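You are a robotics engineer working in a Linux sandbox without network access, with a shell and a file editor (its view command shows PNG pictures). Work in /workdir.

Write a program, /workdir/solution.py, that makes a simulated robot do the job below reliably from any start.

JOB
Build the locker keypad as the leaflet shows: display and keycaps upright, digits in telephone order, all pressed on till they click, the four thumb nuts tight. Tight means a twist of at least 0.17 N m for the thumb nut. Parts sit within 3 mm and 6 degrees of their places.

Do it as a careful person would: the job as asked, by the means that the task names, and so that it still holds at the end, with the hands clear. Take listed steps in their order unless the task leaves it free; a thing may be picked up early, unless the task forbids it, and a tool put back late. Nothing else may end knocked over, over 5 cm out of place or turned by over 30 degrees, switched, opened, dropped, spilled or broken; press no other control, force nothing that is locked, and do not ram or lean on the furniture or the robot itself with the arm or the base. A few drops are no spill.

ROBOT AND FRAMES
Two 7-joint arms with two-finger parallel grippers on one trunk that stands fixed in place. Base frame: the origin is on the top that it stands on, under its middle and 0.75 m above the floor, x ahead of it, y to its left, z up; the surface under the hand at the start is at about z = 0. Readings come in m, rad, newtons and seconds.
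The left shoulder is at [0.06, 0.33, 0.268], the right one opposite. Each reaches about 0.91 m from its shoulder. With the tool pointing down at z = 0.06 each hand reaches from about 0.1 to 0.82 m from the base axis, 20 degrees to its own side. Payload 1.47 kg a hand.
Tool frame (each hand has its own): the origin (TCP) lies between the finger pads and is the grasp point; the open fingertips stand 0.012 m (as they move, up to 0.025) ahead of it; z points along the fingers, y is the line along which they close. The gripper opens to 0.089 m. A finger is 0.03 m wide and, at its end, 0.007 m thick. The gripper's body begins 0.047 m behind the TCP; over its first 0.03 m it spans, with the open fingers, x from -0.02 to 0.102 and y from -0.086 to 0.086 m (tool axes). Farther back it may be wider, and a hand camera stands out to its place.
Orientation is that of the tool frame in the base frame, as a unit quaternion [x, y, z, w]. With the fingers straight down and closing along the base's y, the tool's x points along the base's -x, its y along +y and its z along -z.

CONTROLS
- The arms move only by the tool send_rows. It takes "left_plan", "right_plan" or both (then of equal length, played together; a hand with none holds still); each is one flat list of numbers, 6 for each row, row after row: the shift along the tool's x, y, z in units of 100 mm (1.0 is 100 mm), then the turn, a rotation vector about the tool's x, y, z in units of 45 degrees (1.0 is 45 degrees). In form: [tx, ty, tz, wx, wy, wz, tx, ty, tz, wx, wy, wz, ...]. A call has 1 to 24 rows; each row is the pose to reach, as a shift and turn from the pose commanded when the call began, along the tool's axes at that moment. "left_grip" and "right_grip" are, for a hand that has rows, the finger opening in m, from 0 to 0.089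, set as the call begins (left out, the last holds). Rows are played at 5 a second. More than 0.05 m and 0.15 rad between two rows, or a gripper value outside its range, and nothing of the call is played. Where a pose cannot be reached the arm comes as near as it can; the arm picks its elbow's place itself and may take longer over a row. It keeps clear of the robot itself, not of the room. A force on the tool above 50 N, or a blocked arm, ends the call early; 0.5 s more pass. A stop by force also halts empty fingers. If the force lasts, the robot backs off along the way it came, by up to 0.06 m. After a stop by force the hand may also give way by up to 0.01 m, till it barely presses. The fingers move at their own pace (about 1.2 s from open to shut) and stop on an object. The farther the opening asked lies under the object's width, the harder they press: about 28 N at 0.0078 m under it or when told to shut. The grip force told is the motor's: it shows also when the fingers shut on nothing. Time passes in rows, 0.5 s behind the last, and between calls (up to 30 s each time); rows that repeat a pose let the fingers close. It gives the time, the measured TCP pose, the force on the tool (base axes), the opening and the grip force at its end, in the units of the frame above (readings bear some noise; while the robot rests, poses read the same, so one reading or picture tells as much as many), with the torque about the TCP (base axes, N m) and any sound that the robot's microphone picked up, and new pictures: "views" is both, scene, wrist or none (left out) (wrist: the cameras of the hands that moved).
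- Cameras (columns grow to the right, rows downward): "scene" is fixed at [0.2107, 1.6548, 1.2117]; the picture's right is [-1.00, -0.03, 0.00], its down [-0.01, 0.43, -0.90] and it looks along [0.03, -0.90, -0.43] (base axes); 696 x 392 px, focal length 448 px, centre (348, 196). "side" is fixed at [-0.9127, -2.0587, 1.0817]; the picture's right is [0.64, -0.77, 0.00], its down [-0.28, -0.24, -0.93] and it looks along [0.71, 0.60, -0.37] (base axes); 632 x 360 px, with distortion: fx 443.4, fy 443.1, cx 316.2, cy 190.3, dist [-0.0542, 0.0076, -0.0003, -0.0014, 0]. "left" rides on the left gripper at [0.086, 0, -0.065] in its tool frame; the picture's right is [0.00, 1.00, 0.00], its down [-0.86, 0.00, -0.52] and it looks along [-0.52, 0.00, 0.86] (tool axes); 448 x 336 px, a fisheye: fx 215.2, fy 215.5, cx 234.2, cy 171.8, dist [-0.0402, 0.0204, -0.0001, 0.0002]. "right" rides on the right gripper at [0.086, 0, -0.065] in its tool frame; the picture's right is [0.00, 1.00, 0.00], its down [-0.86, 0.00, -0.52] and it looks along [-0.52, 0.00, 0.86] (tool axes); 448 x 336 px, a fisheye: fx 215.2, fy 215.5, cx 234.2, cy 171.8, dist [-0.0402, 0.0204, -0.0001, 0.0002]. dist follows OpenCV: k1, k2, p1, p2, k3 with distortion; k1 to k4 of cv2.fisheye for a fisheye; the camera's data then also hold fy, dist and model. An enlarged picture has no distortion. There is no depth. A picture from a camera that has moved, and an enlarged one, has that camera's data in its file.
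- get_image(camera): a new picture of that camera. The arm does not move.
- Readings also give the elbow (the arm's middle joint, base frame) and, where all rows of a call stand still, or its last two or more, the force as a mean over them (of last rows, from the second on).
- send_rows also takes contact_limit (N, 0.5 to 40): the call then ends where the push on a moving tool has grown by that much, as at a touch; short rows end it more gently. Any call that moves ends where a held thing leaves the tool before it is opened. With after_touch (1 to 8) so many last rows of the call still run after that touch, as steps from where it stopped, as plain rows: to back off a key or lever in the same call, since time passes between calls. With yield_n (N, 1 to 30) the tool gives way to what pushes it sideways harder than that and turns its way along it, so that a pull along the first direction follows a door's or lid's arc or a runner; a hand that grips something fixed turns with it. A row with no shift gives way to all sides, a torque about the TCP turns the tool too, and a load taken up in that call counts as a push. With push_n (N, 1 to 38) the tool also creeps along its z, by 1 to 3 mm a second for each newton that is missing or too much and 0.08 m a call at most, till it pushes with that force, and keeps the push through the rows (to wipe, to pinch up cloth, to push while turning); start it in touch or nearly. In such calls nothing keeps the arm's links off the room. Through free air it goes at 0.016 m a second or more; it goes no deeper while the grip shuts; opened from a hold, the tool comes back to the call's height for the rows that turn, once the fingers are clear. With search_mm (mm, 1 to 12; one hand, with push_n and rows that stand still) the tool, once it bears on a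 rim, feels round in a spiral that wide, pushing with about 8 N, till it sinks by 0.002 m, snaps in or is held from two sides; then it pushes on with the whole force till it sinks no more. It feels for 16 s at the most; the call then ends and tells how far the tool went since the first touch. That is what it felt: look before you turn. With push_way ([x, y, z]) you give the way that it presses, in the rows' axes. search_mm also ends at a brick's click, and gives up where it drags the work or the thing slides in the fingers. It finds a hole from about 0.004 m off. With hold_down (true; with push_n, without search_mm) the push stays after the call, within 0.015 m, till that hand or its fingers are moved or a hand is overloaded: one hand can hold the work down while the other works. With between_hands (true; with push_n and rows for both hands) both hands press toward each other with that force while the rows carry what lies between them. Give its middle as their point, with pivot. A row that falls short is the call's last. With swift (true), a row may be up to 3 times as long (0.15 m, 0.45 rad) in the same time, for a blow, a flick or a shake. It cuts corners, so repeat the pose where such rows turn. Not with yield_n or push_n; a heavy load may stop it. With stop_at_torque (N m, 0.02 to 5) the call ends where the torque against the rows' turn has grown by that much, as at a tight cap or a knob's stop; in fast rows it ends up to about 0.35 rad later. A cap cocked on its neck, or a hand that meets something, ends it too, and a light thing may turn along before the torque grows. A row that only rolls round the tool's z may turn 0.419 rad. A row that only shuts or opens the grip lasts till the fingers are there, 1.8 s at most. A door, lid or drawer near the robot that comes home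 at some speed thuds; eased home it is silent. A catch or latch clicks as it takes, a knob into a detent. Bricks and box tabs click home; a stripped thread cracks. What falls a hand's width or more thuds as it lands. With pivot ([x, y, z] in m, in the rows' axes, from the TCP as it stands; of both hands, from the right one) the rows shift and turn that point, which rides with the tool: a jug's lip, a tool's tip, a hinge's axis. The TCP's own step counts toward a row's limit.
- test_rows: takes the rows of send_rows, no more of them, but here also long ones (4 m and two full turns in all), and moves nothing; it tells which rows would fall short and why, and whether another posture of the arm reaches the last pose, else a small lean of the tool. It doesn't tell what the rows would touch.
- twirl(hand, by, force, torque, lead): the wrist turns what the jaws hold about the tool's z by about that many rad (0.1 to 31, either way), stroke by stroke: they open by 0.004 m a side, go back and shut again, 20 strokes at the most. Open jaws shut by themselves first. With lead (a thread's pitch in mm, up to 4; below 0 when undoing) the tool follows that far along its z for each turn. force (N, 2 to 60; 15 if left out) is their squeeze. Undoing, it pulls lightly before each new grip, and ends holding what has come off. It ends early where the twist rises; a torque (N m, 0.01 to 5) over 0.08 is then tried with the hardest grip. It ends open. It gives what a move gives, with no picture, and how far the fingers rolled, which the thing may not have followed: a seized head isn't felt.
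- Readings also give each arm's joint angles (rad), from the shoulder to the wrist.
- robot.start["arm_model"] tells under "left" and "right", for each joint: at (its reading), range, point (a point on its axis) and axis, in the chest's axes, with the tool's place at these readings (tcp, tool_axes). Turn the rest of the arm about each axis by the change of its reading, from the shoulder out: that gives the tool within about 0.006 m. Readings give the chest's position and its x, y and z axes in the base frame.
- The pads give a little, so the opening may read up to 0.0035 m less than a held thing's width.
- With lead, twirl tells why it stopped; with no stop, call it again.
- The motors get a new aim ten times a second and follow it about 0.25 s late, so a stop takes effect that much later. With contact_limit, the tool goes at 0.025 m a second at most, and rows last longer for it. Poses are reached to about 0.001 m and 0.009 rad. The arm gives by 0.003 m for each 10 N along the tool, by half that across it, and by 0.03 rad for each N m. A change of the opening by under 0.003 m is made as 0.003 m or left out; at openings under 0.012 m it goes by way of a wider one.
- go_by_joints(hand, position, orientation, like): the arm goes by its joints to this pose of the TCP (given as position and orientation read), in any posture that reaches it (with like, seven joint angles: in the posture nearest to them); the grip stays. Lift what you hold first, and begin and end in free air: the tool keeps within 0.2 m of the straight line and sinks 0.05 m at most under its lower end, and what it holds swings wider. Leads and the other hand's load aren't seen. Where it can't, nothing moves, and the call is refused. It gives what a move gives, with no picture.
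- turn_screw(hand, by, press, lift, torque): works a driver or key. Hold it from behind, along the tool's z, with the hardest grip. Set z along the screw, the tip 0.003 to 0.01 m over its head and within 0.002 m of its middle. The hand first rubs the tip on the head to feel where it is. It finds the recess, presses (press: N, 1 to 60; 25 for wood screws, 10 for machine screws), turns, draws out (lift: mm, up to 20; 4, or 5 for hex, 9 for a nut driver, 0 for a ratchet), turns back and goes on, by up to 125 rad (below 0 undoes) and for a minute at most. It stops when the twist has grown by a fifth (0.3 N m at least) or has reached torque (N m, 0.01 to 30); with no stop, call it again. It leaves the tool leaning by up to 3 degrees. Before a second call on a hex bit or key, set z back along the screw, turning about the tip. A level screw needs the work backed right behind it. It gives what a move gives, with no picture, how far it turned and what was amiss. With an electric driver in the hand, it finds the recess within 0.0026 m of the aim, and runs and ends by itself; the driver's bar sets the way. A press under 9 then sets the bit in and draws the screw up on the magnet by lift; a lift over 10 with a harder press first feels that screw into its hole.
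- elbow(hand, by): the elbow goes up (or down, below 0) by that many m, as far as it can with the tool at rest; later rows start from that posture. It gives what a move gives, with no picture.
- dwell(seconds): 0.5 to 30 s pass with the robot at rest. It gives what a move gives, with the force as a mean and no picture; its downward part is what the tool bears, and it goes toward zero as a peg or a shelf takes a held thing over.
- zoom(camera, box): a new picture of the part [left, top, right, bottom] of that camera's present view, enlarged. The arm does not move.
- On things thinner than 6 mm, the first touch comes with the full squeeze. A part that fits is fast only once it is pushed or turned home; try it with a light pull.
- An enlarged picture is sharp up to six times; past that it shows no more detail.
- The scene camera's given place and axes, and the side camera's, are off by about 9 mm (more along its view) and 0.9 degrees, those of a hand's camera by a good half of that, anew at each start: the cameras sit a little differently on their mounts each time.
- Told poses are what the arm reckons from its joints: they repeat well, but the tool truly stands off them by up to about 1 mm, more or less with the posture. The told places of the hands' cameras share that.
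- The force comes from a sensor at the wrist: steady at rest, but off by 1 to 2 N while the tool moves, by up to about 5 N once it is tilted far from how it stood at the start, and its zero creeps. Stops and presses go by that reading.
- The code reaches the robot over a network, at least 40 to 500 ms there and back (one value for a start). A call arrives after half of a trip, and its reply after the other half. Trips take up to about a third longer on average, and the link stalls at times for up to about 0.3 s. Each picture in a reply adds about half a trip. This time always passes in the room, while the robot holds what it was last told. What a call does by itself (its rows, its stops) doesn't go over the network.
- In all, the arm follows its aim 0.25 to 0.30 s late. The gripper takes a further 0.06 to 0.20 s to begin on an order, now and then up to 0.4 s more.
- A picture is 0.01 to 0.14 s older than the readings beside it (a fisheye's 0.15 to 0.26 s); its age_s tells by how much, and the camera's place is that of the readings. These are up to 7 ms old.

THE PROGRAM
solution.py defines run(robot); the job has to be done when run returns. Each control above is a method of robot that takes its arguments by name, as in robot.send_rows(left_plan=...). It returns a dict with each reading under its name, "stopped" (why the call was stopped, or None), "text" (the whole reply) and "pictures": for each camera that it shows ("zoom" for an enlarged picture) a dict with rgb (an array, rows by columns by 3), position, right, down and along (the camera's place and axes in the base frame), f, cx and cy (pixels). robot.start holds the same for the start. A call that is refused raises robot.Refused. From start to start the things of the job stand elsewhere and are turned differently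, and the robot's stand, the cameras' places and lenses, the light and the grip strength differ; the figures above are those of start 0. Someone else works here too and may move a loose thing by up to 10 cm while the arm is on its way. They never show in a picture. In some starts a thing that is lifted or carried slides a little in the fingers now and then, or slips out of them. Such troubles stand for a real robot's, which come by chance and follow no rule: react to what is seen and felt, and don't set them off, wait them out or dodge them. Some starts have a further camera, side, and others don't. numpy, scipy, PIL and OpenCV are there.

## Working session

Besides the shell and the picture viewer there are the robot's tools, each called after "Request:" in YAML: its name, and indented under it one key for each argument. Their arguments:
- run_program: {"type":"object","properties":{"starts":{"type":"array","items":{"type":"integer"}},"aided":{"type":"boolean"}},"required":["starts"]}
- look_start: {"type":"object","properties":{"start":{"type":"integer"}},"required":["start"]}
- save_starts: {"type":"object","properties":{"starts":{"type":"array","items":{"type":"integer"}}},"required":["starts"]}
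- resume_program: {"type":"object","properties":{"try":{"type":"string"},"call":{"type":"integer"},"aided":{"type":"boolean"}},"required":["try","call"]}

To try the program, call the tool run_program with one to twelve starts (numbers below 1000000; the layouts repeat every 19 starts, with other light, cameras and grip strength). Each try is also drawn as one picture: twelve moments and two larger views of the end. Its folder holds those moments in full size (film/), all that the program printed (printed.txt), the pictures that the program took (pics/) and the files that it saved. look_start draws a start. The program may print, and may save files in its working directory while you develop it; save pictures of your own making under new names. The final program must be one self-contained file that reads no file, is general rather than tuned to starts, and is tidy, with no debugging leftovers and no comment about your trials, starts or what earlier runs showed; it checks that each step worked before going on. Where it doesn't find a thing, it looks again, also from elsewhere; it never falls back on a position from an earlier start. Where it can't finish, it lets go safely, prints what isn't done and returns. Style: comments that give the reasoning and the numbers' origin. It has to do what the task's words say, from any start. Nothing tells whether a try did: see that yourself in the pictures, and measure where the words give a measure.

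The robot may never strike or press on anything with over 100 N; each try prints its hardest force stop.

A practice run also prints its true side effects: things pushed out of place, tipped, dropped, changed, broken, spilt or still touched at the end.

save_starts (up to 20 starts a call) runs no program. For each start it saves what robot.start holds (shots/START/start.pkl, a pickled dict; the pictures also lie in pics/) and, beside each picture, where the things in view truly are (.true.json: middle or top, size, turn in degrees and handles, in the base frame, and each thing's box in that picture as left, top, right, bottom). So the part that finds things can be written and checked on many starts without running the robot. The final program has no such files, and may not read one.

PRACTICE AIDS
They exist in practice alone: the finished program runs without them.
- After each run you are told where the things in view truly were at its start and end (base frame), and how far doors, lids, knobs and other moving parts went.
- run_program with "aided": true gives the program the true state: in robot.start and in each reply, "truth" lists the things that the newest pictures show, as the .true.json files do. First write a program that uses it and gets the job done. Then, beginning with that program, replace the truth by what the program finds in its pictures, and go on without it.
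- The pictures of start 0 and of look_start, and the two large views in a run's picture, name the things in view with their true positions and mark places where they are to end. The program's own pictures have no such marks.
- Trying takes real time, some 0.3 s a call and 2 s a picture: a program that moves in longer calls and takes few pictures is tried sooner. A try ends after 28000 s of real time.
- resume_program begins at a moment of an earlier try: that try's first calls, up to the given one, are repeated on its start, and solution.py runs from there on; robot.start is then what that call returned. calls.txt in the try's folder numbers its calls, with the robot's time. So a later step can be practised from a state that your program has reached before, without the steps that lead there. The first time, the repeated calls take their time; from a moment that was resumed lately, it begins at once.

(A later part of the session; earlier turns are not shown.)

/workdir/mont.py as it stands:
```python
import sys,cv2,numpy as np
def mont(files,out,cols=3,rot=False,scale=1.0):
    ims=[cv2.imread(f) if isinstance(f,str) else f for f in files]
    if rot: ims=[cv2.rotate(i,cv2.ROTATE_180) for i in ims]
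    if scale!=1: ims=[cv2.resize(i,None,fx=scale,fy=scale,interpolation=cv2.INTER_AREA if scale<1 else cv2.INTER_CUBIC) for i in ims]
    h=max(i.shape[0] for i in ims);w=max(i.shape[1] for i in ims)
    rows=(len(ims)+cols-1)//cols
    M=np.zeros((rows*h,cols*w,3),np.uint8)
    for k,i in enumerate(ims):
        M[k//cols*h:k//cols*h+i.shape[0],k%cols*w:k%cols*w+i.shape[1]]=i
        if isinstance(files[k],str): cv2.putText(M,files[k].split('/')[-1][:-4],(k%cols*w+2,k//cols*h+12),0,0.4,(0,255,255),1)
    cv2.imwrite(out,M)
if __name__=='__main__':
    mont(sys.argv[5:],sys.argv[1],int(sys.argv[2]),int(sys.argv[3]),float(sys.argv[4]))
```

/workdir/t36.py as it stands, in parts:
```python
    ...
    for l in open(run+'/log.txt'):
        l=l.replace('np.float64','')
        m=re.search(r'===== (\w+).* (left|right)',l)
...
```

```bash
cd /workdir; grep -v '^roll' runs/037_start68/log.txt | grep -v 'find big' | sed 's/np.float64//g' | cut -c1-170 | sed -n 1,200p | awk '/front plate/{f=1} f' | head -90; ls runs/037_start68 | grep -v '^[ovp][0-9]'
```

```text
[121 223 575] ===== front plate left (369.82 315.66 22.63 | yaw 0.04 lean -0.13 0.02)
[127 229 585]    elbow
[128 230 587] big (369.79 315.56 22.48 | yaw 0.05 lean -0.03 -0.01) 0.98
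[128 230 587] grips [(0.5), (0.7), (2.5), (3.6)]
[130 233 591] grip (369.71 399.31 50.26 | yaw -179.95 lean -0.14 179.99) lean 0 hold (0.0 83.8 27.8 | p 0.0 r 0.0) 0.0181 strain 0
[131 233 593] last look (369.80 315.42 22.48 | yaw 0.05 lean -0.02 0.01) 1.0
[134 239 600] gripped 0.0029 [-0.27  0.14  0.02]
[136 241 607] hold (-0.3 83.8 27.8 | p 0.0 r 0.0) -> (0.2 83.2 28.8 | p -0.1 r 1.2) 0.97
[138 245 613] DROP p (363.25 157.13 89.88 | yaw -0.30 lean 0.47 -0.18)
[141 249 617] TROUBLE dropped on purpose 
Looking anew, as dropped on purpose.
[146 256 625]    elbow
[164 274 726] survey (201.09 80.23 11.99 | yaw 0.05 lean 0.03 0.00) [('f', [362.0, 162.0]), ('k', [163.0, -64.0]), ('k', [182.0, -210.0]), ('k', [318.0, -390.0]), ('k', [
[164 274 726] ===== front plate left (361.57 161.85 47.08 | yaw 0.08 lean -22.62 -0.18)
[170 306 747] big (361.73 162.50 48.60 | yaw 0.06 lean -23.48 0.00) 0.9
[170 306 748] grips [(0.8), (1.3), (2.0), (3.5), (3.7), (5.1)]
[172 310 751] grip (361.82 96.76 107.46 | yaw 179.92 lean 156.52 -0.03) lean 23 hold (0.0 83.8 27.8 | p 0.0 r 0.0) 0.0181 strain 0
[173 310 753] last look (361.86 162.46 48.66 | yaw 0.05 lean -23.51 0.01) 0.95
[176 316 757] gripped 0.0029 [-0.15  0.2  -0.15]
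[178 318 761] hold (-0.2 83.8 27.6 | p 0.0 r 0.0) -> (0.5 83.6 28.5 | p 0.0 r 0.6) 0.9
[181 321 766] hold (0.5 83.6 28.5 | p 0.0 r 0.6) -> (0.3 84.1 29.1 | p -0.0 r 1.1) 0.98
[182 321 769] keypad (361.53 80.55 12.00 | yaw -0.04 lean -0.00 0.00) 0.85
[187 329 779]    rel (0.84 -0.67 18.56 | yaw -0.20 lean -0.21 -0.09) [-0.3, 0.0, -4.1] 0
[188 332 784]    rel (1.05 -0.86 13.70 | yaw -0.20 lean 0.02 -0.32) [-0.3, -0.3, -3.1] 0
[189 350 828]    rel (-3.05 -0.19 -0.67 | yaw 0.38 lean -0.44 0.59) [-2.0, -5.0, 2.3] 0
[189 350 828]    rel (-3.05 -0.19 -0.67 | yaw 0.38 lean -0.44 0.59) [-2.0, -5.0, 2.3] 0
[197 360 840] keypad (362.43 80.78 12.16 | yaw -0.05 lean -0.00 -0.00) 0.87
[197 360 840] seated (-3.10 -0.13 29.11 | yaw 0.03 lean -0.08 -0.08) 0.99
[197 360 840] TROUBLE the front plate does not lie in its place 
Looking anew, as the front plate does not lie in its place.
[200 364 843]    elbow
[203 368 846]    elbow
[219 383 930] survey (201.09 80.23 11.99 | yaw 0.05 lean 0.03 0.00) [('f', [359.0, 80.0]), ('k', [184.0, -208.0]), ('k', [163.0, -64.0]), ('k', [318.0, -390.0]), ('k', [5
[219 383 930] ===== front plate left (358.57 79.87 40.47 | yaw -0.06 lean 0.12 -0.04)
[225 413 951] big (359.38 80.11 40.84 | yaw -0.08 lean 0.08 -0.02) 0.97
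[225 413 951] grips [(0.6), (1.0), (1.1), (1.4)]
[227 417 953] grip (359.26 -3.64 68.63 | yaw -0.08 lean 0.24 179.98) lean 0 hold (0.0 83.8 27.8 | p 0.0 r 0.0) 0.0181 strain 0
[228 417 955] last look (359.36 80.22 40.91 | yaw -0.08 lean 0.05 -0.02) 0.91
[231 423 961] gripped 0.0029 [0.06 0.08 0.16]
[233 425 967] hold (0.1 83.8 27.9 | p 0.0 r 0.0) -> (0.6 84.0 29.6 | p -0.1 r 1.1) 0.94
[236 428 974] hold (0.6 84.0 29.6 | p -0.1 r 1.1) -> (0.7 83.9 29.6 | p -0.0 r 1.1) 0.94
[237 428 978] keypad (362.76 80.50 12.01 | yaw -0.35 lean 0.00 -0.00) 0.83
[239 433 983]    rel (-0.47 -0.15 19.20 | yaw 0.18 lean 0.18 0.16) [-0.1, 0.2, -4.4] 0
[240 435 986]    rel (-0.36 -0.25 14.90 | yaw 0.18 lean 0.18 -0.07) [0.0, 0.5, -2.6] 0
[241 440 995]    rel (-3.53 -1.20 1.11 | yaw 0.07 lean 0.52 0.85) [-0.8, 0.8, -1.4] 0
[241 440 995]    rel (-3.53 -1.20 1.11 | yaw 0.07 lean 0.52 0.85) [-0.8, 0.8, -1.4] 0
[249 449 1007] keypad (363.75 80.81 12.12 | yaw -0.45 lean -0.00 0.00) 0.86
[249 449 1007] seated (-3.57 -1.12 29.06 | yaw 0.01 lean -0.14 -0.08) 0.98
[249 449 1007] TROUBLE the front plate does not lie in its place 
Looking anew, as the front plate does not lie in its place.
[269 470 1079] survey (201.09 80.23 11.99 | yaw 0.05 lean 0.03 0.00) [('f', [360.0, 79.0]), ('k', [184.0, -208.0]), ('k', [163.0, -64.0]), ('k', [318.0, -390.0]), ('k', [
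[269 470 1079] ===== front plate left (359.50 78.66 40.21 | yaw -0.45 lean -0.26 0.04)
[275 504 1107] big (360.31 79.52 40.69 | yaw -0.44 lean 0.06 -0.02) 0.98
[275 504 1107] grips [(0.6), (1.0), (1.1), (1.4)]
[277 508 1109] grip (359.65 -4.23 68.47 | yaw -0.44 lean 1.39 179.97) lean 0 hold (0.0 83.8 27.8 | p 0.0 r 0.0) 0.0181 strain 0
[278 508 1111] last look (360.25 79.56 40.78 | yaw -0.44 lean 0.03 -0.03) 0.87
[281 514 1115] gripped 0.0029 [-0.39  0.23 -0.41]
[283 516 1120] hold (-0.4 83.8 27.4 | p 0.0 r 0.0) -> (0.7 84.5 29.3 | p -0.1 r 1.1) 0.93
[286 519 1124] hold (0.7 84.5 29.3 | p -0.1 r 1.1) -> (0.2 84.3 29.2 | p -0.1 r 1.2) 0.94
[287 519 1126] keypad (360.91 80.27 12.01 | yaw -0.66 lean -0.00 0.00) 0.87
[289 524 1132]    rel (0.22 0.06 18.61 | yaw -0.04 lean -0.03 0.09) [0.0, 0.4, -4.0] 0
[290 526 1135]    rel (-0.20 0.35 13.21 | yaw 0.08 lean -0.03 -0.03) [-0.7, 0.5, -4.1] 0
[291 535 1152]    rel (-2.89 -0.29 -0.13 | yaw 0.42 lean -0.26 -0.26) [-1.6, 1.9, 3.0] 0
[291 535 1152]    rel (-2.89 -0.29 -0.13 | yaw 0.42 lean -0.26 -0.26) [-1.6, 1.9, 3.0] 0
[299 544 1164] keypad (361.76 80.17 12.19 | yaw -0.41 lean -0.00 -0.00) 0.89
[299 544 1164] seated (-2.96 -0.24 29.10 | yaw 0.02 lean -0.10 -0.08) 0.99
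[299 544 1165] TROUBLE the front plate does not lie in its place 
Looking anew, as the front plate does not lie in its place.
[301 548 1169] END 3 158.837546397
calls.txt
ck121.pkl
ck93.pkl
film
film.png
log.txt
pics
printed.txt
solution.py
```

```bash
cd /workdir; grep -v '^roll' runs/037_start68/log.txt | sed 's/np.float64//g' | cut -c1-170 | grep -E 'keypad|housing|seated|board|survey' | head -40; cat runs/037_start68/printed.txt; ls runs/037_start68 | grep -E '^o.*(keypad|seated|survey)' | tr '\n' ' '
```

```text
[44 61 156] find big circuit board (355.32 -106.23 15.92 | yaw 0.02 lean -0.00 0.00) 0.71
[44 61 156] find big circuit board (318.92 66.93 16.25 | yaw 0.05 lean 0.00 0.00) 0.2
[44 61 157] find big circuit board (433.78 67.68 12.30 | yaw 179.97 lean -0.00 -0.00) 0.19
[62 96 254] find big housing (360.92 80.05 9.26 | yaw -0.19 lean -0.00 -0.00) 0.62
[62 96 256] find big housing (361.78 314.65 16.98 | yaw -179.99 lean 0.00 0.00) 0.19
[62 96 257] find big housing (270.69 79.69 7.06 | yaw 0.19 lean -0.00 0.00) 0.26
[62 96 267] find big keypad (360.92 80.05 9.26 | yaw -0.19 lean -0.00 -0.00) 0.62
[62 96 268] find big keypad (361.78 314.65 16.98 | yaw -179.99 lean 0.00 0.00) 0.19
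[62 96 270] find big keypad (270.69 79.69 7.06 | yaw 0.19 lean -0.00 0.00) 0.26
[62 96 301] find big circuit board (358.47 -110.71 13.08 | yaw 0.12 lean -0.00 0.00) 0.72
[62 96 303] find big circuit board (321.95 298.55 16.58 | yaw 0.03 lean -0.00 -0.00) 0.19
[62 96 305] find big circuit board (263.23 -110.96 14.17 | yaw -179.64 lean 0.00 -0.00) 0.45
[62 96 374] survey (201.09 80.23 11.99 | yaw 0.05 lean 0.03 0.00) [('c', [359.0, -111.0]), ('f', [370.0, 316.0]), ('d', [523.0, 477.0]), ('k', [182.0, -210.0]), ('k', [16
[62 96 374] ===== circuit board right (358.59 -110.80 13.99 | yaw 0.22 lean -0.13 0.08)
[80 148 444] keypad (360.46 78.34 11.87 | yaw 0.26 lean 0.00 0.00) 0.98
[93 170 478] keypad (360.49 78.93 11.80 | yaw 0.25 lean -0.01 0.03) 0.96
[93 170 480] seated (0.74 0.46 13.92 | yaw 0.11 lean -0.01 0.09) 0.94
[115 208 550] keypad (361.29 80.15 11.81 | yaw 0.08 lean -0.00 0.05) 0.87
[115 208 550]    board (-0.04 -0.02 -0.01 | yaw 0.02 lean 0.00 0.00) 1.0
[164 274 660] find big keypad (360.17 78.75 11.01 | yaw 0.07 lean -0.00 -0.00) 0.42
[164 274 662] find big keypad (281.21 130.46 11.05 | yaw 89.79 lean -0.00 0.00) 0.14
[164 274 663] find big keypad (449.61 131.66 11.29 | yaw 91.26 lean -0.00 -0.00) 0.16
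[164 274 726] survey (201.09 80.23 11.99 | yaw 0.05 lean 0.03 0.00) [('f', [362.0, 162.0]), ('k', [163.0, -64.0]), ('k', [182.0, -210.0]), ('k', [318.0, -390.0]), ('k', [
[182 321 769] keypad (361.53 80.55 12.00 | yaw -0.04 lean -0.00 0.00) 0.85
[197 360 840] keypad (362.43 80.78 12.16 | yaw -0.05 lean -0.00 -0.00) 0.87
[197 360 840] seated (-3.10 -0.13 29.11 | yaw 0.03 lean -0.08 -0.08) 0.99
[219 383 878] find big keypad (357.84 78.78 14.55 | yaw 0.07 lean -0.00 -0.00) 0.35
[219 383 879] find big keypad (447.76 79.73 11.58 | yaw 0.22 lean 0.00 -0.00) 0.26
[219 383 880] find big keypad (264.92 79.81 12.29 | yaw 179.71 lean -0.00 0.00) 0.22
[219 383 930] survey (201.09 80.23 11.99 | yaw 0.05 lean 0.03 0.00) [('f', [359.0, 80.0]), ('k', [184.0, -208.0]), ('k', [163.0, -64.0]), ('k', [318.0, -390.0]), ('k', [5
[237 428 978] keypad (362.76 80.50 12.01 | yaw -0.35 lean 0.00 -0.00) 0.83
[249 449 1007] keypad (363.75 80.81 12.12 | yaw -0.45 lean -0.00 0.00) 0.86
[249 449 1007] seated (-3.57 -1.12 29.06 | yaw 0.01 lean -0.14 -0.08) 0.98
[269 470 1036] find big keypad (358.61 79.24 12.80 | yaw -0.82 lean -0.00 -0.00) 0.39
[269 470 1036] find big keypad (264.43 80.50 11.76 | yaw 179.45 lean -0.00 0.00) 0.25
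[269 470 1037] find big keypad (444.79 81.05 13.10 | yaw 2.19 lean 0.00 0.00) 0.21
[269 470 1079] survey (201.09 80.23 11.99 | yaw 0.05 lean 0.03 0.00) [('f', [360.0, 79.0]), ('k', [184.0, -208.0]), ('k', [163.0, -64.0]), ('k', [318.0, -390.0]), ('k', [
[287 519 1126] keypad (360.91 80.27 12.01 | yaw -0.66 lean -0.00 0.00) 0.87
[299 544 1164] keypad (361.76 80.17 12.19 | yaw -0.41 lean -0.00 -0.00) 0.89
[299 544 1164] seated (-2.96 -0.24 29.10 | yaw 0.02 lean -0.10 -0.08) 0.99
END [('front plate', 1), ('thumb nut', 2), ('keycap', 5)] 548.4
o001_survey.jpg o002_survey.jpg o003_survey.jpg o004_survey.jpg o005_survey.jpg o006_survey.jpg o007_survey.jpg o008_survey.jpg o014_keypad.jpg o015_keypad.jpg o016_keypad.jpg o017_seated.jpg o018_seated.jpg o024_keypad.jpg o025_keypad.jpg o030_survey.jpg o031_survey.jpg o032_survey.jpg o033_survey.jpg o034_survey.jpg o035_survey.jpg o036_survey.jpg o037_survey.jpg o043_keypad.jpg o044_keypad.jpg o045_keypad.jpg o046_seated.jpg o047_seated.jpg o048_survey.jpg o049_survey.jpg o050_survey.jpg o051_survey.jpg o052_survey.jpg o053_survey.jpg o054_survey.jpg o055_survey.jpg o061_keypad.jpg o062_keypad.jpg o063_keypad.jpg o064_seated.jpg o065_seated.jpg o066_survey.jpg o067_survey.jpg o068_survey.jpg o069_survey.jpg o070_survey.jpg o071_survey.jpg o072_survey.jpg o073_survey.jpg o079_keypad.jpg o080_keypad.jpg o081_keypad.jpg o082_seated.jpg o083_seated.jpg 
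```

```bash
cd /workdir; python3 mont.py m.png 3 0 1 runs/037_start68/o024_keypad.jpg runs/037_start68/o043_keypad.jpg runs/037_start68/o044_keypad.jpg runs/037_start68/o045_keypad.jpg runs/037_start68/o061_keypad.jpg runs/037_start68/o079_keypad.jpg
```

```text
(no output)
```

View /workdir/m.png

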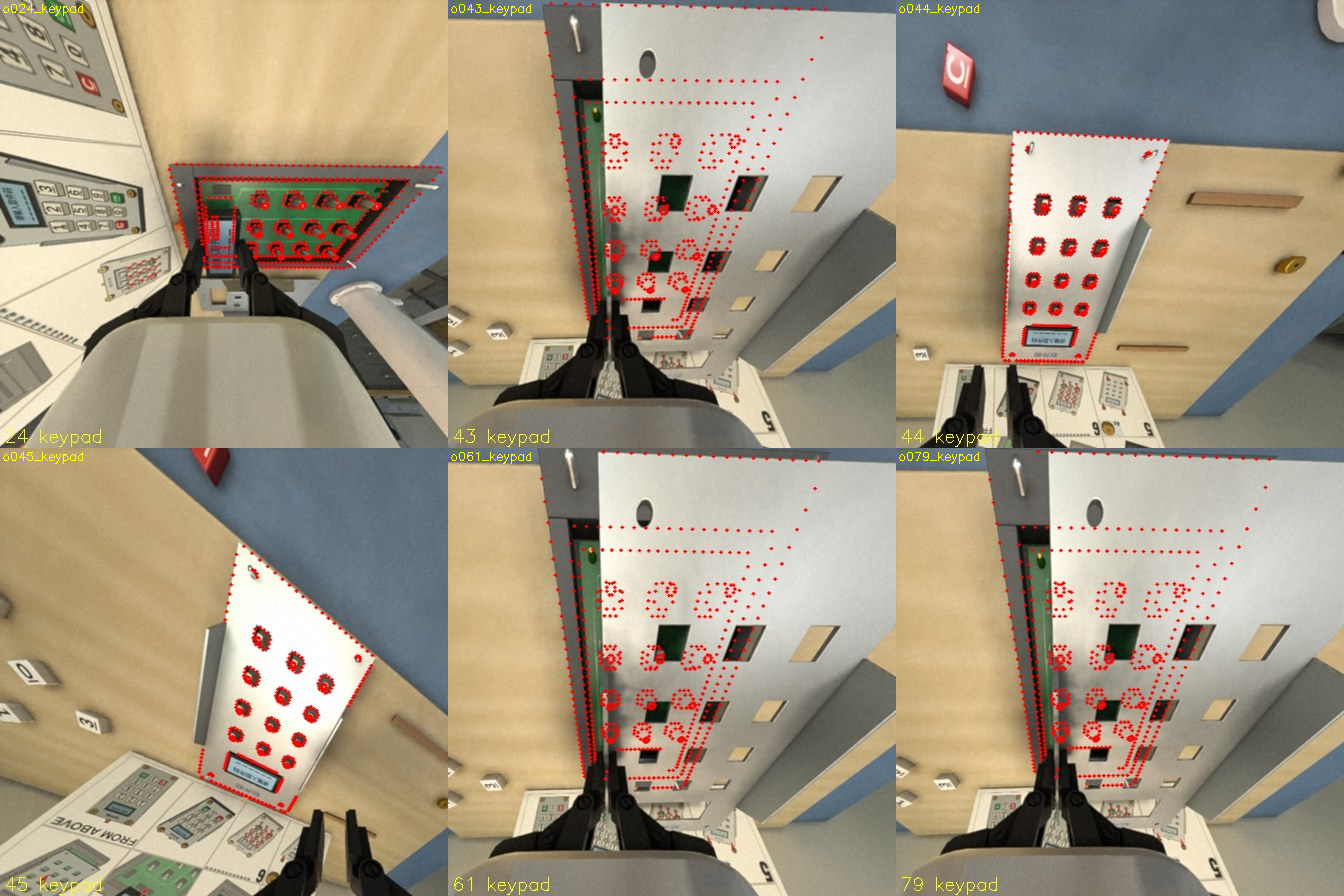

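```bash
cd /workdir; for s in 57 60 62 64 65 66 67 70 75; do echo "=== $s"; grep -v '^roll' runs/037_start$s/log.txt | sed 's/np.float64//g' | awk '/=====/{f=($5=="thumb"||$5=="front")} f' | grep -E '=====|rel |seated|TROUBLE|turned|DROP|AGAIN' | cut -c1-130; done
```

```text
=== 57
[123 213 510] ===== front plate left (370.41 214.68 22.93 | yaw 0.02 lean -0.17 0.14)
[136 231 540] TROUBLE the left arm was stopped in row 6 (left hand): the held thing left the tool; the commanded pose is now the m
[162 258 610] ===== front plate left (369.65 211.73 22.87 | yaw 0.23 lean -0.18 0.12)
[179 305 675] DROP p (348.77 57.65 90.44 | yaw 172.83 lean 0.01 -0.36)
[182 309 680] TROUBLE dropped on purpose 
[205 330 781] ===== front plate left (352.66 71.03 50.53 | yaw 175.04 lean -19.69 2.72)
[225 376 823]    rel (0.21 0.36 19.54 | yaw 0.00 lean -0.24 0.30) [0.1, 0.5, -4.2] 0
[226 380 828]    rel (-0.13 0.73 3.14 | yaw -0.01 lean -0.04 0.77) [0.0, 0.8, -2.4] 0
[227 388 841]    rel (1.21 -0.09 2.57 | yaw -0.93 lean 0.09 0.64) [-0.8, 0.2, -1.5] 0
[227 388 841]    rel (1.21 -0.09 2.57 | yaw -0.93 lean 0.09 0.64) [-0.8, 0.2, -1.5] 0
[235 396 857] seated (1.26 0.01 29.59 | yaw -0.06 lean 0.02 0.28) 0.95
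[235 396 857] ===== thumb nut left (343.11 328.23 16.00 | yaw 39.14 lean 0.00 0.00)
[251 420 893] DROP n (427.05 -45.30 100.16 | yaw 68.96 lean -0.20 -0.15)
[253 422 895] TROUBLE dropped on purpose 
[278 448 960] ===== thumb nut left (332.12 429.82 16.00 | yaw 2.04 lean 0.00 0.00)
[299 488 1007]    rel (-0.00 -0.14 16.44 | yaw 0.17 lean -0.14 0.07) [0.2, 0.6, -0.3] 0
[300 491 1011]    rel (-0.71 -0.07 5.44 | yaw 0.17 lean 0.03 0.07) [-1.7, 1.2, 1.2] 0
[300 491 1011]    rel (-0.71 -0.07 5.44 | yaw 0.17 lean 0.03 0.07) [-1.7, 1.2, 1.2] 0
[300 491 1011]    rel (-0.71 -0.07 5.44 | yaw 0.17 lean 0.03 0.07) [-1.7, 1.2, 1.2] 0
[318 580 1171] turned 37.91022902212286
[319 583 1173] ===== thumb nut left (255.89 367.81 16.00 | yaw 7.51 lean 0.00 0.00)
[332 600 1189] TROUBLE the left arm was stopped in row 5 (left hand): the held thing left the tool; the commanded pose is now the 
[357 623 1244] ===== thumb nut left (186.71 449.57 16.00 | yaw 6.80 lean 0.00 0.00)
[427 745 1427]    rel (-0.18 -0.90 15.92 | yaw -0.16 lean -0.22 -0.14) [0.0, 0.6, -0.4] 0
[428 748 1433]    rel (-0.61 -0.08 5.12 | yaw -0.06 lean -0.22 -0.14) [-1.1, 1.5, 1.2] 0
[428 748 1434]    rel (-0.61 -0.08 5.12 | yaw -0.06 lean -0.22 -0.14) [-1.1, 1.5, 1.2] 0
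[428 748 1434]    rel (-0.61 -0.08 5.12 | yaw -0.06 lean -0.22 -0.14) [-1.1, 1.5, 1.2] 0
[447 837 1649] turned 37.97116877563839
=== 60
[138 257 659] ===== front plate left (370.80 314.95 22.33 | yaw -0.11 lean -0.12 -0.01)
[158 284 698]    rel (-0.05 0.25 19.02 | yaw -0.10 lean 0.01 0.14) [-0.5, 0.3, -4.1] 0
[159 288 703]    rel (-0.25 1.15 0.52 | yaw -0.10 lean 0.01 0.14) [-0.2, 0.2, -3.2] 0
[159 288 703]    rel (-0.25 1.15 0.52 | yaw -0.10 lean 0.01 0.14) [-0.2, 0.2, -3.2] 0
[159 288 703]    rel (-0.25 1.15 0.52 | yaw -0.10 lean 0.01 0.14) [-0.2, 0.2, -3.2] 0
[167 298 716] seated (-0.26 1.03 29.20 | yaw 0.05 lean 0.15 0.13) 0.98
[167 298 717] ===== thumb nut left (267.14 511.24 16.00 | yaw 25.15 lean 0.00 0.00)
[184 328 764] DROP n (430.68 148.08 99.36 | yaw 147.00 lean 0.06 -0.01)
[186 330 766] TROUBLE dropped on purpose 
[211 357 838] ===== thumb nut left (226.35 461.00 16.00 | yaw 4.14 lean 0.00 0.00)
[225 394 872] TROUBLE the left arm was stopped in row 7 (left hand): the held thing left the tool; the commanded pose is now the m
[250 418 937] ===== thumb nut left (181.90 251.67 16.00 | yaw -3.71 lean 0.00 0.00)
[291 487 1023]    rel (0.25 0.10 16.80 | yaw -0.08 lean -0.02 -0.18) [-0.3, 0.3, -0.6] 0
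[292 490 1027]    rel (0.47 -0.35 11.30 | yaw -0.08 lean -0.02 -0.18) [-0.2, 0.0, 0.2] 0
[293 495 1038]    rel (0.57 2.58 4.71 | yaw -0.24 lean -0.52 0.23) [-0.3, -0.1, 0.7] 0
[293 495 1038]    rel (0.57 2.58 4.71 | yaw -0.24 lean -0.52 0.23) [-0.3, -0.1, 0.7] 0
[329 616 1245] turned 37.991829117530706
[330 618 1247] ===== thumb nut left (176.23 303.33 8.91 | yaw -2.01 lean 2.24 2.38)
[371 676 1343]    rel (0.26 0.12 16.86 | yaw 0.24 lean -0.18 -0.13) [-0.3, 0.5, -0.5] 0
[372 678 1347]    rel (0.60 -0.42 11.06 | yaw 0.24 lean -0.18 -0.13) [0.0, 0.3, 0.3] 0
[373 684 1363]    rel (1.69 2.60 5.06 | yaw 0.14 lean -0.09 0.00) [-0.2, -0.3, 0.5] 0
[373 684 1363]    rel (1.69 2.60 5.06 | yaw 0.14 lean -0.09 0.00) [-0.2, -0.3, 0.5] 0
[407 801 1634] turned 38.397136538494735
=== 62
[158 258 652] ===== front plate left (370.51 315.27 22.91 | yaw 0.10 lean -0.02 -0.03)
[178 281 688]    rel (0.28 0.16 19.57 | yaw 0.00 lean -0.33 0.09) [0.1, 0.0, -4.1] 0
[179 286 693]    rel (0.14 0.56 1.27 | yaw 0.00 lean -0.33 -0.02) [-0.4, -0.1, -3.0] 0
[179 286 693]    rel (0.14 0.56 1.27 | yaw 0.00 lean -0.33 -0.02) [-0.4, -0.1, -3.0] 0
[179 286 693]    rel (0.14 0.56 1.27 | yaw 0.00 lean -0.33 -0.02) [-0.4, -0.1, -3.0] 0
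[187 294 705] seated (0.17 0.48 29.20 | yaw 0.01 lean -0.01 0.16) 0.99
[187 294 706] ===== thumb nut left (325.85 492.49 16.00 | yaw 6.47 lean 0.00 0.00)
[203 318 751] DROP n (282.30 143.32 99.26 | yaw -152.68 lean 0.05 0.10)
[205 321 753] TROUBLE dropped on purpose 
[230 344 823] ===== thumb nut left (176.13 254.38 16.00 | yaw -5.98 lean 0.00 0.00)
[291 449 969]    rel (0.30 -0.28 16.62 | yaw 0.26 lean -0.06 -0.11) [-0.1, -0.1, -0.4] 0
[292 452 973]    rel (0.11 -0.60 5.92 | yaw 0.26 lean 0.05 -0.10) [-0.7, -0.3, 0.5] 0
[292 452 973]    rel (0.11 -0.60 5.92 | yaw 0.26 lean 0.05 -0.10) [-0.7, -0.3, 0.5] 0
[292 452 973]    rel (0.11 -0.60 5.92 | yaw 0.26 lean 0.05 -0.10) [-0.7, -0.3, 0.5] 0
[328 572 1179] turned 37.969635658536156
[329 574 1181] ===== thumb nut left (171.25 426.95 16.00 | yaw 5.84 lean 0.00 0.00)
[373 633 1276]    rel (0.15 -0.01 16.53 | yaw 0.05 lean -0.43 -0.01) [-0.1, 0.0, -0.3] 0
[374 636 1282]    rel (-0.23 0.71 5.33 | yaw 0.05 lean -0.30 0.09) [-0.1, 0.0, 0.2] 0
[374 636 1282]    rel (-0.23 0.71 5.33 | yaw 0.05 lean -0.30 0.09) [-0.1, 0.0, 0.2] 0
[374 636 1282]    rel (-0.23 0.71 5.33 | yaw 0.05 lean -0.30 0.09) [-0.1, 0.0, 0.2] 0
[411 753 1552] turned 38.56193938329436
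=== 64
[220 453 1048] ===== front plate left (371.51 215.19 22.19 | yaw -0.07 lean -0.28 -0.05)
[241 481 1099]    rel (0.19 -0.43 19.32 | yaw -0.05 lean -0.18 0.23) [0.0, -0.5, -4.1] 0
[242 486 1105]    rel (1.06 0.46 0.62 | yaw 0.06 lean -0.18 0.23) [0.4, -0.5, -3.9] 0
[242 486 1105]    rel (1.06 0.46 0.62 | yaw 0.06 lean -0.18 0.23) [0.4, -0.5, -3.9] 0
[242 486 1105]    rel (1.06 0.46 0.62 | yaw 0.06 lean -0.18 0.23) [0.4, -0.5, -3.9] 0
[250 495 1116] seated (0.90 0.33 29.39 | yaw 0.04 lean 0.04 0.04) 0.97
[250 495 1116] ===== thumb nut left (323.39 348.95 16.00 | yaw 23.16 lean 0.00 0.00)
[267 523 1149] DROP n (463.17 28.98 99.14 | yaw -158.15 lean 0.01 -0.25)
[269 526 1151] TROUBLE dropped on purpose 
[294 553 1195] ===== thumb nut left (300.66 404.09 16.00 | yaw -2.34 lean 0.00 0.00)
[315 593 1253]    rel (-0.14 0.23 16.37 | yaw -0.21 lean -0.00 0.10) [0.1, -0.4, -0.5] 0
[316 595 1258]    rel (0.64 -0.39 11.27 | yaw -0.21 lean -0.00 0.10) [0.0, -0.1, 0.6] 0
[317 601 1276]    rel (0.27 3.13 4.57 | yaw -0.05 lean -0.26 0.09) [0.7, -1.0, 0.5] 0
[317 601 1276]    rel (0.27 3.13 4.57 | yaw -0.05 lean -0.26 0.09) [0.7, -1.0, 0.5] 0
[351 716 1544] turned 38.29960675170485
[352 718 1546] ===== thumb nut left (469.79 148.98 16.00 | yaw 17.88 lean 0.00 0.00)
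[423 878 1820]    rel (-0.01 -0.93 16.77 | yaw -0.07 lean 0.16 0.05) [0.0, 0.0, -0.4] 0
[424 881 1825]    rel (-0.15 -1.26 10.97 | yaw -0.22 lean 0.16 0.05) [0.0, 0.2, 1.0] 0
[425 886 1838]    rel (1.99 1.03 4.77 | yaw -0.22 lean -0.10 0.06) [0.7, -0.6, 0.9] 0
[425 886 1838]    rel (1.99 1.03 4.77 | yaw -0.22 lean -0.10 0.06) [0.7, -0.6, 0.9] 0
[457 998 2067] turned 38.02993012245716
=== 65
[158 250 653] ===== front plate left (368.96 413.69 22.97 | yaw -0.21 lean 0.08 0.02)
[179 277 703]    rel (0.47 -0.34 18.00 | yaw -0.03 lean 0.12 -0.09) [-0.2, 0.2, -3.3] 0
[180 280 707]    rel (-0.07 -0.30 8.54 | yaw -0.03 lean -0.12 -0.20) [-0.4, 0.8, -1.9] 0
[181 293 728]    rel (0.65 -1.94 7.61 | yaw -0.60 lean -2.20 -0.68) [-1.7, 3.0, -0.1] 0
[182 293 730]    rel (0.60 -1.86 8.34 | yaw -0.64 lean -2.56 -1.46) [-1.7, 3.0, -0.1] 0
[182 293 730] AGAIN
[190 302 744]    rel (0.02 -0.10 18.50 | yaw -0.07 lean -0.06 -0.05) [-0.3, 0.0, -3.3] 0
[191 305 749]    rel (-0.35 0.33 6.80 | yaw -0.07 lean -0.06 -0.05) [0.8, 0.5, -4.4] 0
[192 323 793]    rel (1.03 2.35 -0.36 | yaw 0.72 lean -0.16 0.42) [-0.4, 2.6, 7.8] 0
[192 323 793]    rel (1.03 2.35 -0.36 | yaw 0.72 lean -0.16 0.42) [-0.4, 2.6, 7.8] 0
[200 331 804] seated (0.86 2.19 28.54 | yaw 0.05 lean -0.06 -0.09) 0.96
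[200 331 804] ===== thumb nut left (256.97 529.68 16.00 | yaw 5.37 lean 0.00 0.00)
[225 363 857]    rel (0.42 -0.61 16.56 | yaw 0.08 lean -0.09 -0.09) [-0.6, 0.1, 0.1] 0
[226 365 860]    rel (-0.00 -0.05 10.96 | yaw 0.08 lean -0.09 -0.09) [-0.7, -0.1, 1.0] 0
[227 367 868]    rel (0.68 0.61 4.76 | yaw -0.02 lean 0.32 -0.09) [-0.5, -0.9, 0.7] 0
[227 367 868]    rel (0.68 0.61 4.76 | yaw -0.02 lean 0.32 -0.09) [-0.5, -0.9, 0.7] 0
[245 461 1007] turned 37.79679897580691
[246 463 1009] ===== thumb nut left (249.10 608.29 21.18 | yaw 19.45 lean 0.23 -0.22)
[270 490 1050]    rel (0.41 0.60 16.26 | yaw 0.15 lean -0.03 0.34) [-0.5, 0.5, -0.2] 0
[271 493 1053]    rel (0.77 0.62 4.56 | yaw 0.15 lean -0.03 0.34) [-1.5, -0.1, 0.6] 0
[271 493 1053]    rel (0.77 0.62 4.56 | yaw 0.15 lean -0.03 0.34) [-1.5, -0.1, 0.6] 0
[271 493 1053]    rel (0.77 0.62 4.56 | yaw 0.15 lean -0.03 0.34) [-1.5, -0.1, 0.6] 0
[305 606 1217] turned 38.10472810837493
=== 66
[118 216 548] ===== front plate left (370.26 314.96 22.81 | yaw -0.01 lean -0.20 0.08)
[134 238 586] DROP p (364.39 175.96 91.41 | yaw 0.10 lean -0.25 0.09)
[137 243 592] TROUBLE dropped on purpose 
[159 267 703] ===== front plate left (364.19 180.00 45.19 | yaw -0.35 lean -15.29 0.21)
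[179 319 755]    rel (-0.03 -0.07 18.92 | yaw 0.32 lean 0.07 -0.22) [-0.6, 0.4, -4.1] 0
[180 322 757]    rel (-0.03 -0.51 14.68 | yaw 0.32 lean 0.18 -0.22) [-0.7, 0.4, -2.9] 0
[181 327 765]    rel (-2.86 -0.02 0.55 | yaw 0.20 lean -0.05 -0.45) [-0.4, 0.5, -1.5] 0
[181 327 765]    rel (-2.86 -0.02 0.55 | yaw 0.20 lean -0.05 -0.45) [-0.4, 0.5, -1.5] 0
[189 337 780] seated (-2.76 -0.07 29.00 | yaw -0.01 lean -0.17 0.12) 0.97
[189 337 780] ===== thumb nut left (268.04 522.93 16.00 | yaw 18.73 lean 0.00 0.00)
[214 374 836]    rel (0.25 -0.87 17.25 | yaw 0.21 lean -0.30 0.05) [-0.4, 0.2, -0.5] 0
[215 376 839]    rel (0.36 -1.13 11.15 | yaw 0.21 lean -0.30 0.05) [-0.2, 0.2, 0.5] 0
[216 387 858]    rel (-7.75 -9.94 4.05 | yaw 0.11 lean 0.01 0.33) [-1.0, 0.1, 1.1] 0
[216 387 858]    rel (-7.75 -9.94 4.05 | yaw 0.11 lean 0.01 0.33) [-1.0, 0.1, 1.1] 0
[222 405 881] turned 1.7533183201391187
[226 426 921] turned 2.538904023090202
[230 448 951] turned 3.1305089847226224
[234 459 966] TROUBLE a thumb nut does not run down its stud 
[258 486 1017] ===== thumb nut left (192.07 500.81 16.00 | yaw 169.16 lean 0.00 0.00)
[280 543 1091]    rel (0.35 0.35 16.65 | yaw 0.05 lean -0.12 -0.11) [-0.6, 0.6, -0.1] 0
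[281 546 1097]    rel (0.40 -0.28 11.13 | yaw 0.06 lean 0.00 0.28) [-0.4, 0.6, 0.5] 0
[282 553 1110]    rel (-5.47 -2.65 6.34 | yaw -0.19 lean -0.28 0.08) [-0.3, 0.7, 1.1] 0
[282 553 1110]    rel (-5.47 -2.65 6.34 | yaw -0.19 lean -0.28 0.08) [-0.3, 0.7, 1.1] 0
[292 580 1147] turned 4.467102505295216
[294 586 1152] TROUBLE a thumb nut does not run down its stud 
[317 611 1197] ===== thumb nut left (183.45 270.32 16.00 | yaw -0.62 lean 0.00 0.00)
[362 689 1319]    rel (-0.25 0.19 15.73 | yaw 0.16 lean 0.09 0.19) [-0.7, 1.2, -0.4] 0
[363 691 1323]    rel (-0.87 0.01 11.73 | yaw 0.16 lean 0.09 0.19) [0.1, 0.9, 1.1] 0
[364 699 1349]    rel (-3.48 2.42 4.72 | yaw 0.06 lean -0.54 0.55) [0.9, 0.3, 0.9] 0
[364 699 1349]    rel (-3.48 2.42 4.72 | yaw 0.06 lean -0.54 0.55) [0.9, 0.3, 0.9] 0
[402 836 1690] turned 38.01178500113276
[403 838 1693] ===== thumb nut left (165.99 223.78 9.71 | yaw -2.07 lean -0.07 -0.14)
[445 899 1792]    rel (0.01 -0.28 17.07 | yaw -0.16 lean -0.01 -0.13) [-0.3, 0.4, 0.0] 0
[446 902 1797]    rel (0.34 -0.38 10.77 | yaw -0.10 lean 0.08 0.00) [-0.2, 0.7, 0.5] 0
[447 910 1821]    rel (-2.23 2.83 5.08 | yaw -0.26 lean -0.43 -0.44) [-0.3, 1.0, 1.0] 0
[447 910 1821]    rel (-2.23 2.83 5.08 | yaw -0.26 lean -0.43 -0.44) [-0.3, 1.0, 1.0] 0
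[481 1025 2082] turned 38.28958658006826
=== 67
[227 430 1067] ===== front plate left (370.32 214.16 23.00 | yaw -0.01 lean -0.06 -0.01)
[249 454 1101]    rel (-0.29 0.44 19.12 | yaw -0.00 lean -0.03 0.17) [-0.7, 0.4, -4.4] 0
[250 459 1106]    rel (-0.30 0.14 0.52 | yaw -0.00 lean -0.03 0.17) [-0.9, 0.3, -3.6] 0
[250 459 1106]    rel (-0.30 0.14 0.52 | yaw -0.00 lean -0.03 0.17) [-0.9, 0.3, -3.6] 0
[250 459 1106]    rel (-0.30 0.14 0.52 | yaw -0.00 lean -0.03 0.17) [-0.9, 0.3, -3.6] 0
[258 467 1118] seated (-0.29 0.10 29.27 | yaw 0.02 lean 0.09 0.02) 0.96
[258 467 1119] ===== thumb nut left (337.49 441.39 16.00 | yaw -39.97 lean 0.00 0.00)
[271 489 1161] TROUBLE the left arm was stopped in row 5 (left hand): the held thing left the tool; the commanded pose is now the 
[297 514 1203] ===== thumb nut left (285.46 401.15 16.00 | yaw 0.39 lean 0.00 0.00)
[313 549 1239] DROP n (361.90 -48.09 101.49 | yaw 42.52 lean -0.38 -0.34)
[315 551 1241] TROUBLE dropped on purpose 
[340 575 1291] ===== thumb nut left (211.75 390.36 16.00 | yaw 7.10 lean 0.00 0.00)
[363 616 1353]    rel (-0.04 0.33 16.33 | yaw 0.23 lean -0.21 0.13) [-0.6, 0.5, -0.7] 0
[364 618 1358]    rel (-0.21 0.96 10.43 | yaw 0.75 lean -0.28 0.17) [-0.7, 0.6, 0.1] 0
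[365 624 1376]    rel (-2.30 -2.76 4.41 | yaw 0.47 lean 0.01 -0.02) [-1.1, 0.0, 0.5] 0
[365 624 1376]    rel (-2.30 -2.76 4.41 | yaw 0.47 lean 0.01 -0.02) [-1.1, 0.0, 0.5] 0
[400 742 1663] turned 39.03823227113064
[401 744 1665] ===== thumb nut left (174.24 180.69 16.00 | yaw -1.43 lean 0.00 0.00)
[424 775 1716]    rel (0.21 0.41 16.20 | yaw 0.07 lean 0.10 -0.27) [-0.6, 0.1, -0.5] 0
[425 777 1721]    rel (-0.25 -0.04 11.00 | yaw 0.07 lean 0.10 -0.27) [-1.0, 0.8, 0.2] 0
[426 790 1757]    rel (5.13 -0.13 3.49 | yaw -0.53 lean 0.25 0.36) [0.1, 1.1, 0.0] 0
[426 790 1757]    rel (5.13 -0.13 3.49 | yaw -0.53 lean 0.25 0.36) [0.1, 1.1, 0.0] 0
[458 894 1988] turned 38.51960512130893
=== 70
[164 313 727] ===== front plate left (369.48 214.16 22.48 | yaw -0.01 lean -0.07 0.06)
[185 345 772]    rel (-0.08 0.33 19.46 | yaw -0.06 lean 0.06 0.20) [-0.3, -0.2, -4.1] 0
[186 350 778]    rel (0.54 1.02 -0.24 | yaw -0.06 lean 0.06 -0.03) [-0.1, 0.2, -3.2] 0
[186 350 778]    rel (0.54 1.02 -0.24 | yaw -0.06 lean 0.06 -0.03) [-0.1, 0.2, -3.2] 0
[186 350 778]    rel (0.54 1.02 -0.24 | yaw -0.06 lean 0.06 -0.03) [-0.1, 0.2, -3.2] 0
[194 359 791] seated (0.49 0.88 28.75 | yaw 0.02 lean -0.01 0.07) 0.98
[194 359 791] ===== thumb nut left (279.80 341.83 16.00 | yaw 3.07 lean 0.00 0.00)
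[212 394 843] DROP n (378.54 5.34 100.10 | yaw 162.01 lean -0.13 0.17)
[214 397 848] TROUBLE dropped on purpose 
[239 427 911] ===== thumb nut left (233.62 442.43 16.00 | yaw 15.30 lean 0.00 0.00)
[261 476 972]    rel (-0.50 -0.16 16.08 | yaw -0.21 lean 0.19 0.23) [-0.5, -0.3, -0.8] 0
[262 478 976]    rel (0.19 -0.67 10.88 | yaw -0.21 lean 0.19 0.23) [-0.2, -0.5, 0.1] 0
[263 484 988]    rel (-0.80 1.85 4.34 | yaw -0.04 lean -0.38 0.28) [-0.3, -1.0, 0.4] 0
[263 484 988]    rel (-0.80 1.85 4.34 | yaw -0.04 lean -0.38 0.28) [-0.3, -1.0, 0.4] 0
[297 604 1187] turned 38.35293798179981
[298 606 1188] ===== thumb nut left (172.83 156.06 16.00 | yaw 1.68 lean 0.00 0.00)
[321 640 1244]    rel (0.63 0.41 15.94 | yaw 0.31 lean 0.13 -0.28) [0.0, -0.5, -0.8] 0
[322 643 1251]    rel (0.41 -0.29 5.65 | yaw 0.37 lean 0.09 -0.17) [1.1, -0.7, 0.2] 0
[322 643 1251]    rel (0.41 -0.29 5.65 | yaw 0.37 lean 0.09 -0.17) [1.1, -0.7, 0.2] 0
[322 643 1251]    rel (0.41 -0.29 5.65 | yaw 0.37 lean 0.09 -0.17) [1.1, -0.7, 0.2] 0
[355 761 1519] turned 38.24797296280479
=== 75
[158 304 685] ===== front plate left (370.39 414.84 22.80 | yaw -0.12 lean -0.05 -0.02)
[178 333 726]    rel (-0.32 -0.09 19.22 | yaw -0.06 lean -0.06 0.05) [0.1, 0.1, -3.9] 0
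[179 338 730]    rel (-0.28 -0.09 0.73 | yaw -0.06 lean -0.06 0.17) [0.1, -0.2, -3.9] 0
[179 338 730]    rel (-0.28 -0.09 0.73 | yaw -0.06 lean -0.06 0.17) [0.1, -0.2, -3.9] 0
[179 338 730]    rel (-0.28 -0.09 0.73 | yaw -0.06 lean -0.06 0.17) [0.1, -0.2, -3.9] 0
[187 348 743] seated (-0.22 -0.09 29.06 | yaw -0.01 lean 0.05 0.13) 0.99
[187 348 743] ===== thumb nut left (234.69 582.35 16.00 | yaw 7.08 lean 0.00 0.00)
[203 378 792] DROP n (295.22 185.17 100.39 | yaw -145.59 lean 0.09 -0.27)
[205 381 794] TROUBLE dropped on purpose 
[231 414 868] ===== thumb nut left (189.06 485.85 16.00 | yaw -10.04 lean 0.00 0.00)
[252 466 933]    rel (-0.06 0.24 16.42 | yaw 0.27 lean -0.03 0.03) [1.4, 0.4, -0.1] 0
[253 469 935]    rel (-0.04 0.46 10.22 | yaw 0.27 lean -0.03 0.03) [1.1, 0.1, 0.7] 0
[254 476 947]    rel (-2.12 -0.36 4.03 | yaw 0.04 lean -0.24 -0.25) [1.5, -0.1, 0.5] 0
[254 476 947]    rel (-2.12 -0.36 4.03 | yaw 0.04 lean -0.24 -0.25) [1.5, -0.1, 0.5] 0
[296 612 1174] turned 38.04593854768584
[297 615 1176] ===== thumb nut left (188.59 396.67 16.00 | yaw 0.55 lean 0.00 0.00)
[338 686 1266]    rel (-0.12 0.13 16.63 | yaw -0.14 lean 0.11 0.17) [0.8, 0.4, 0.0] 0
[339 689 1272]    rel (-0.05 0.01 5.73 | yaw -0.14 lean 0.11 0.17) [0.4, 0.5, 0.4] 0
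[339 689 1272]    rel (-0.05 0.01 5.73 | yaw -0.14 lean 0.11 0.17) [0.4, 0.5, 0.4] 0
[339 689 1272]    rel (-0.05 0.01 5.73 | yaw -0.14 lean 0.11 0.17) [0.4, 0.5, 0.4] 0
[378 818 1555] turned 38.14773645671593
```

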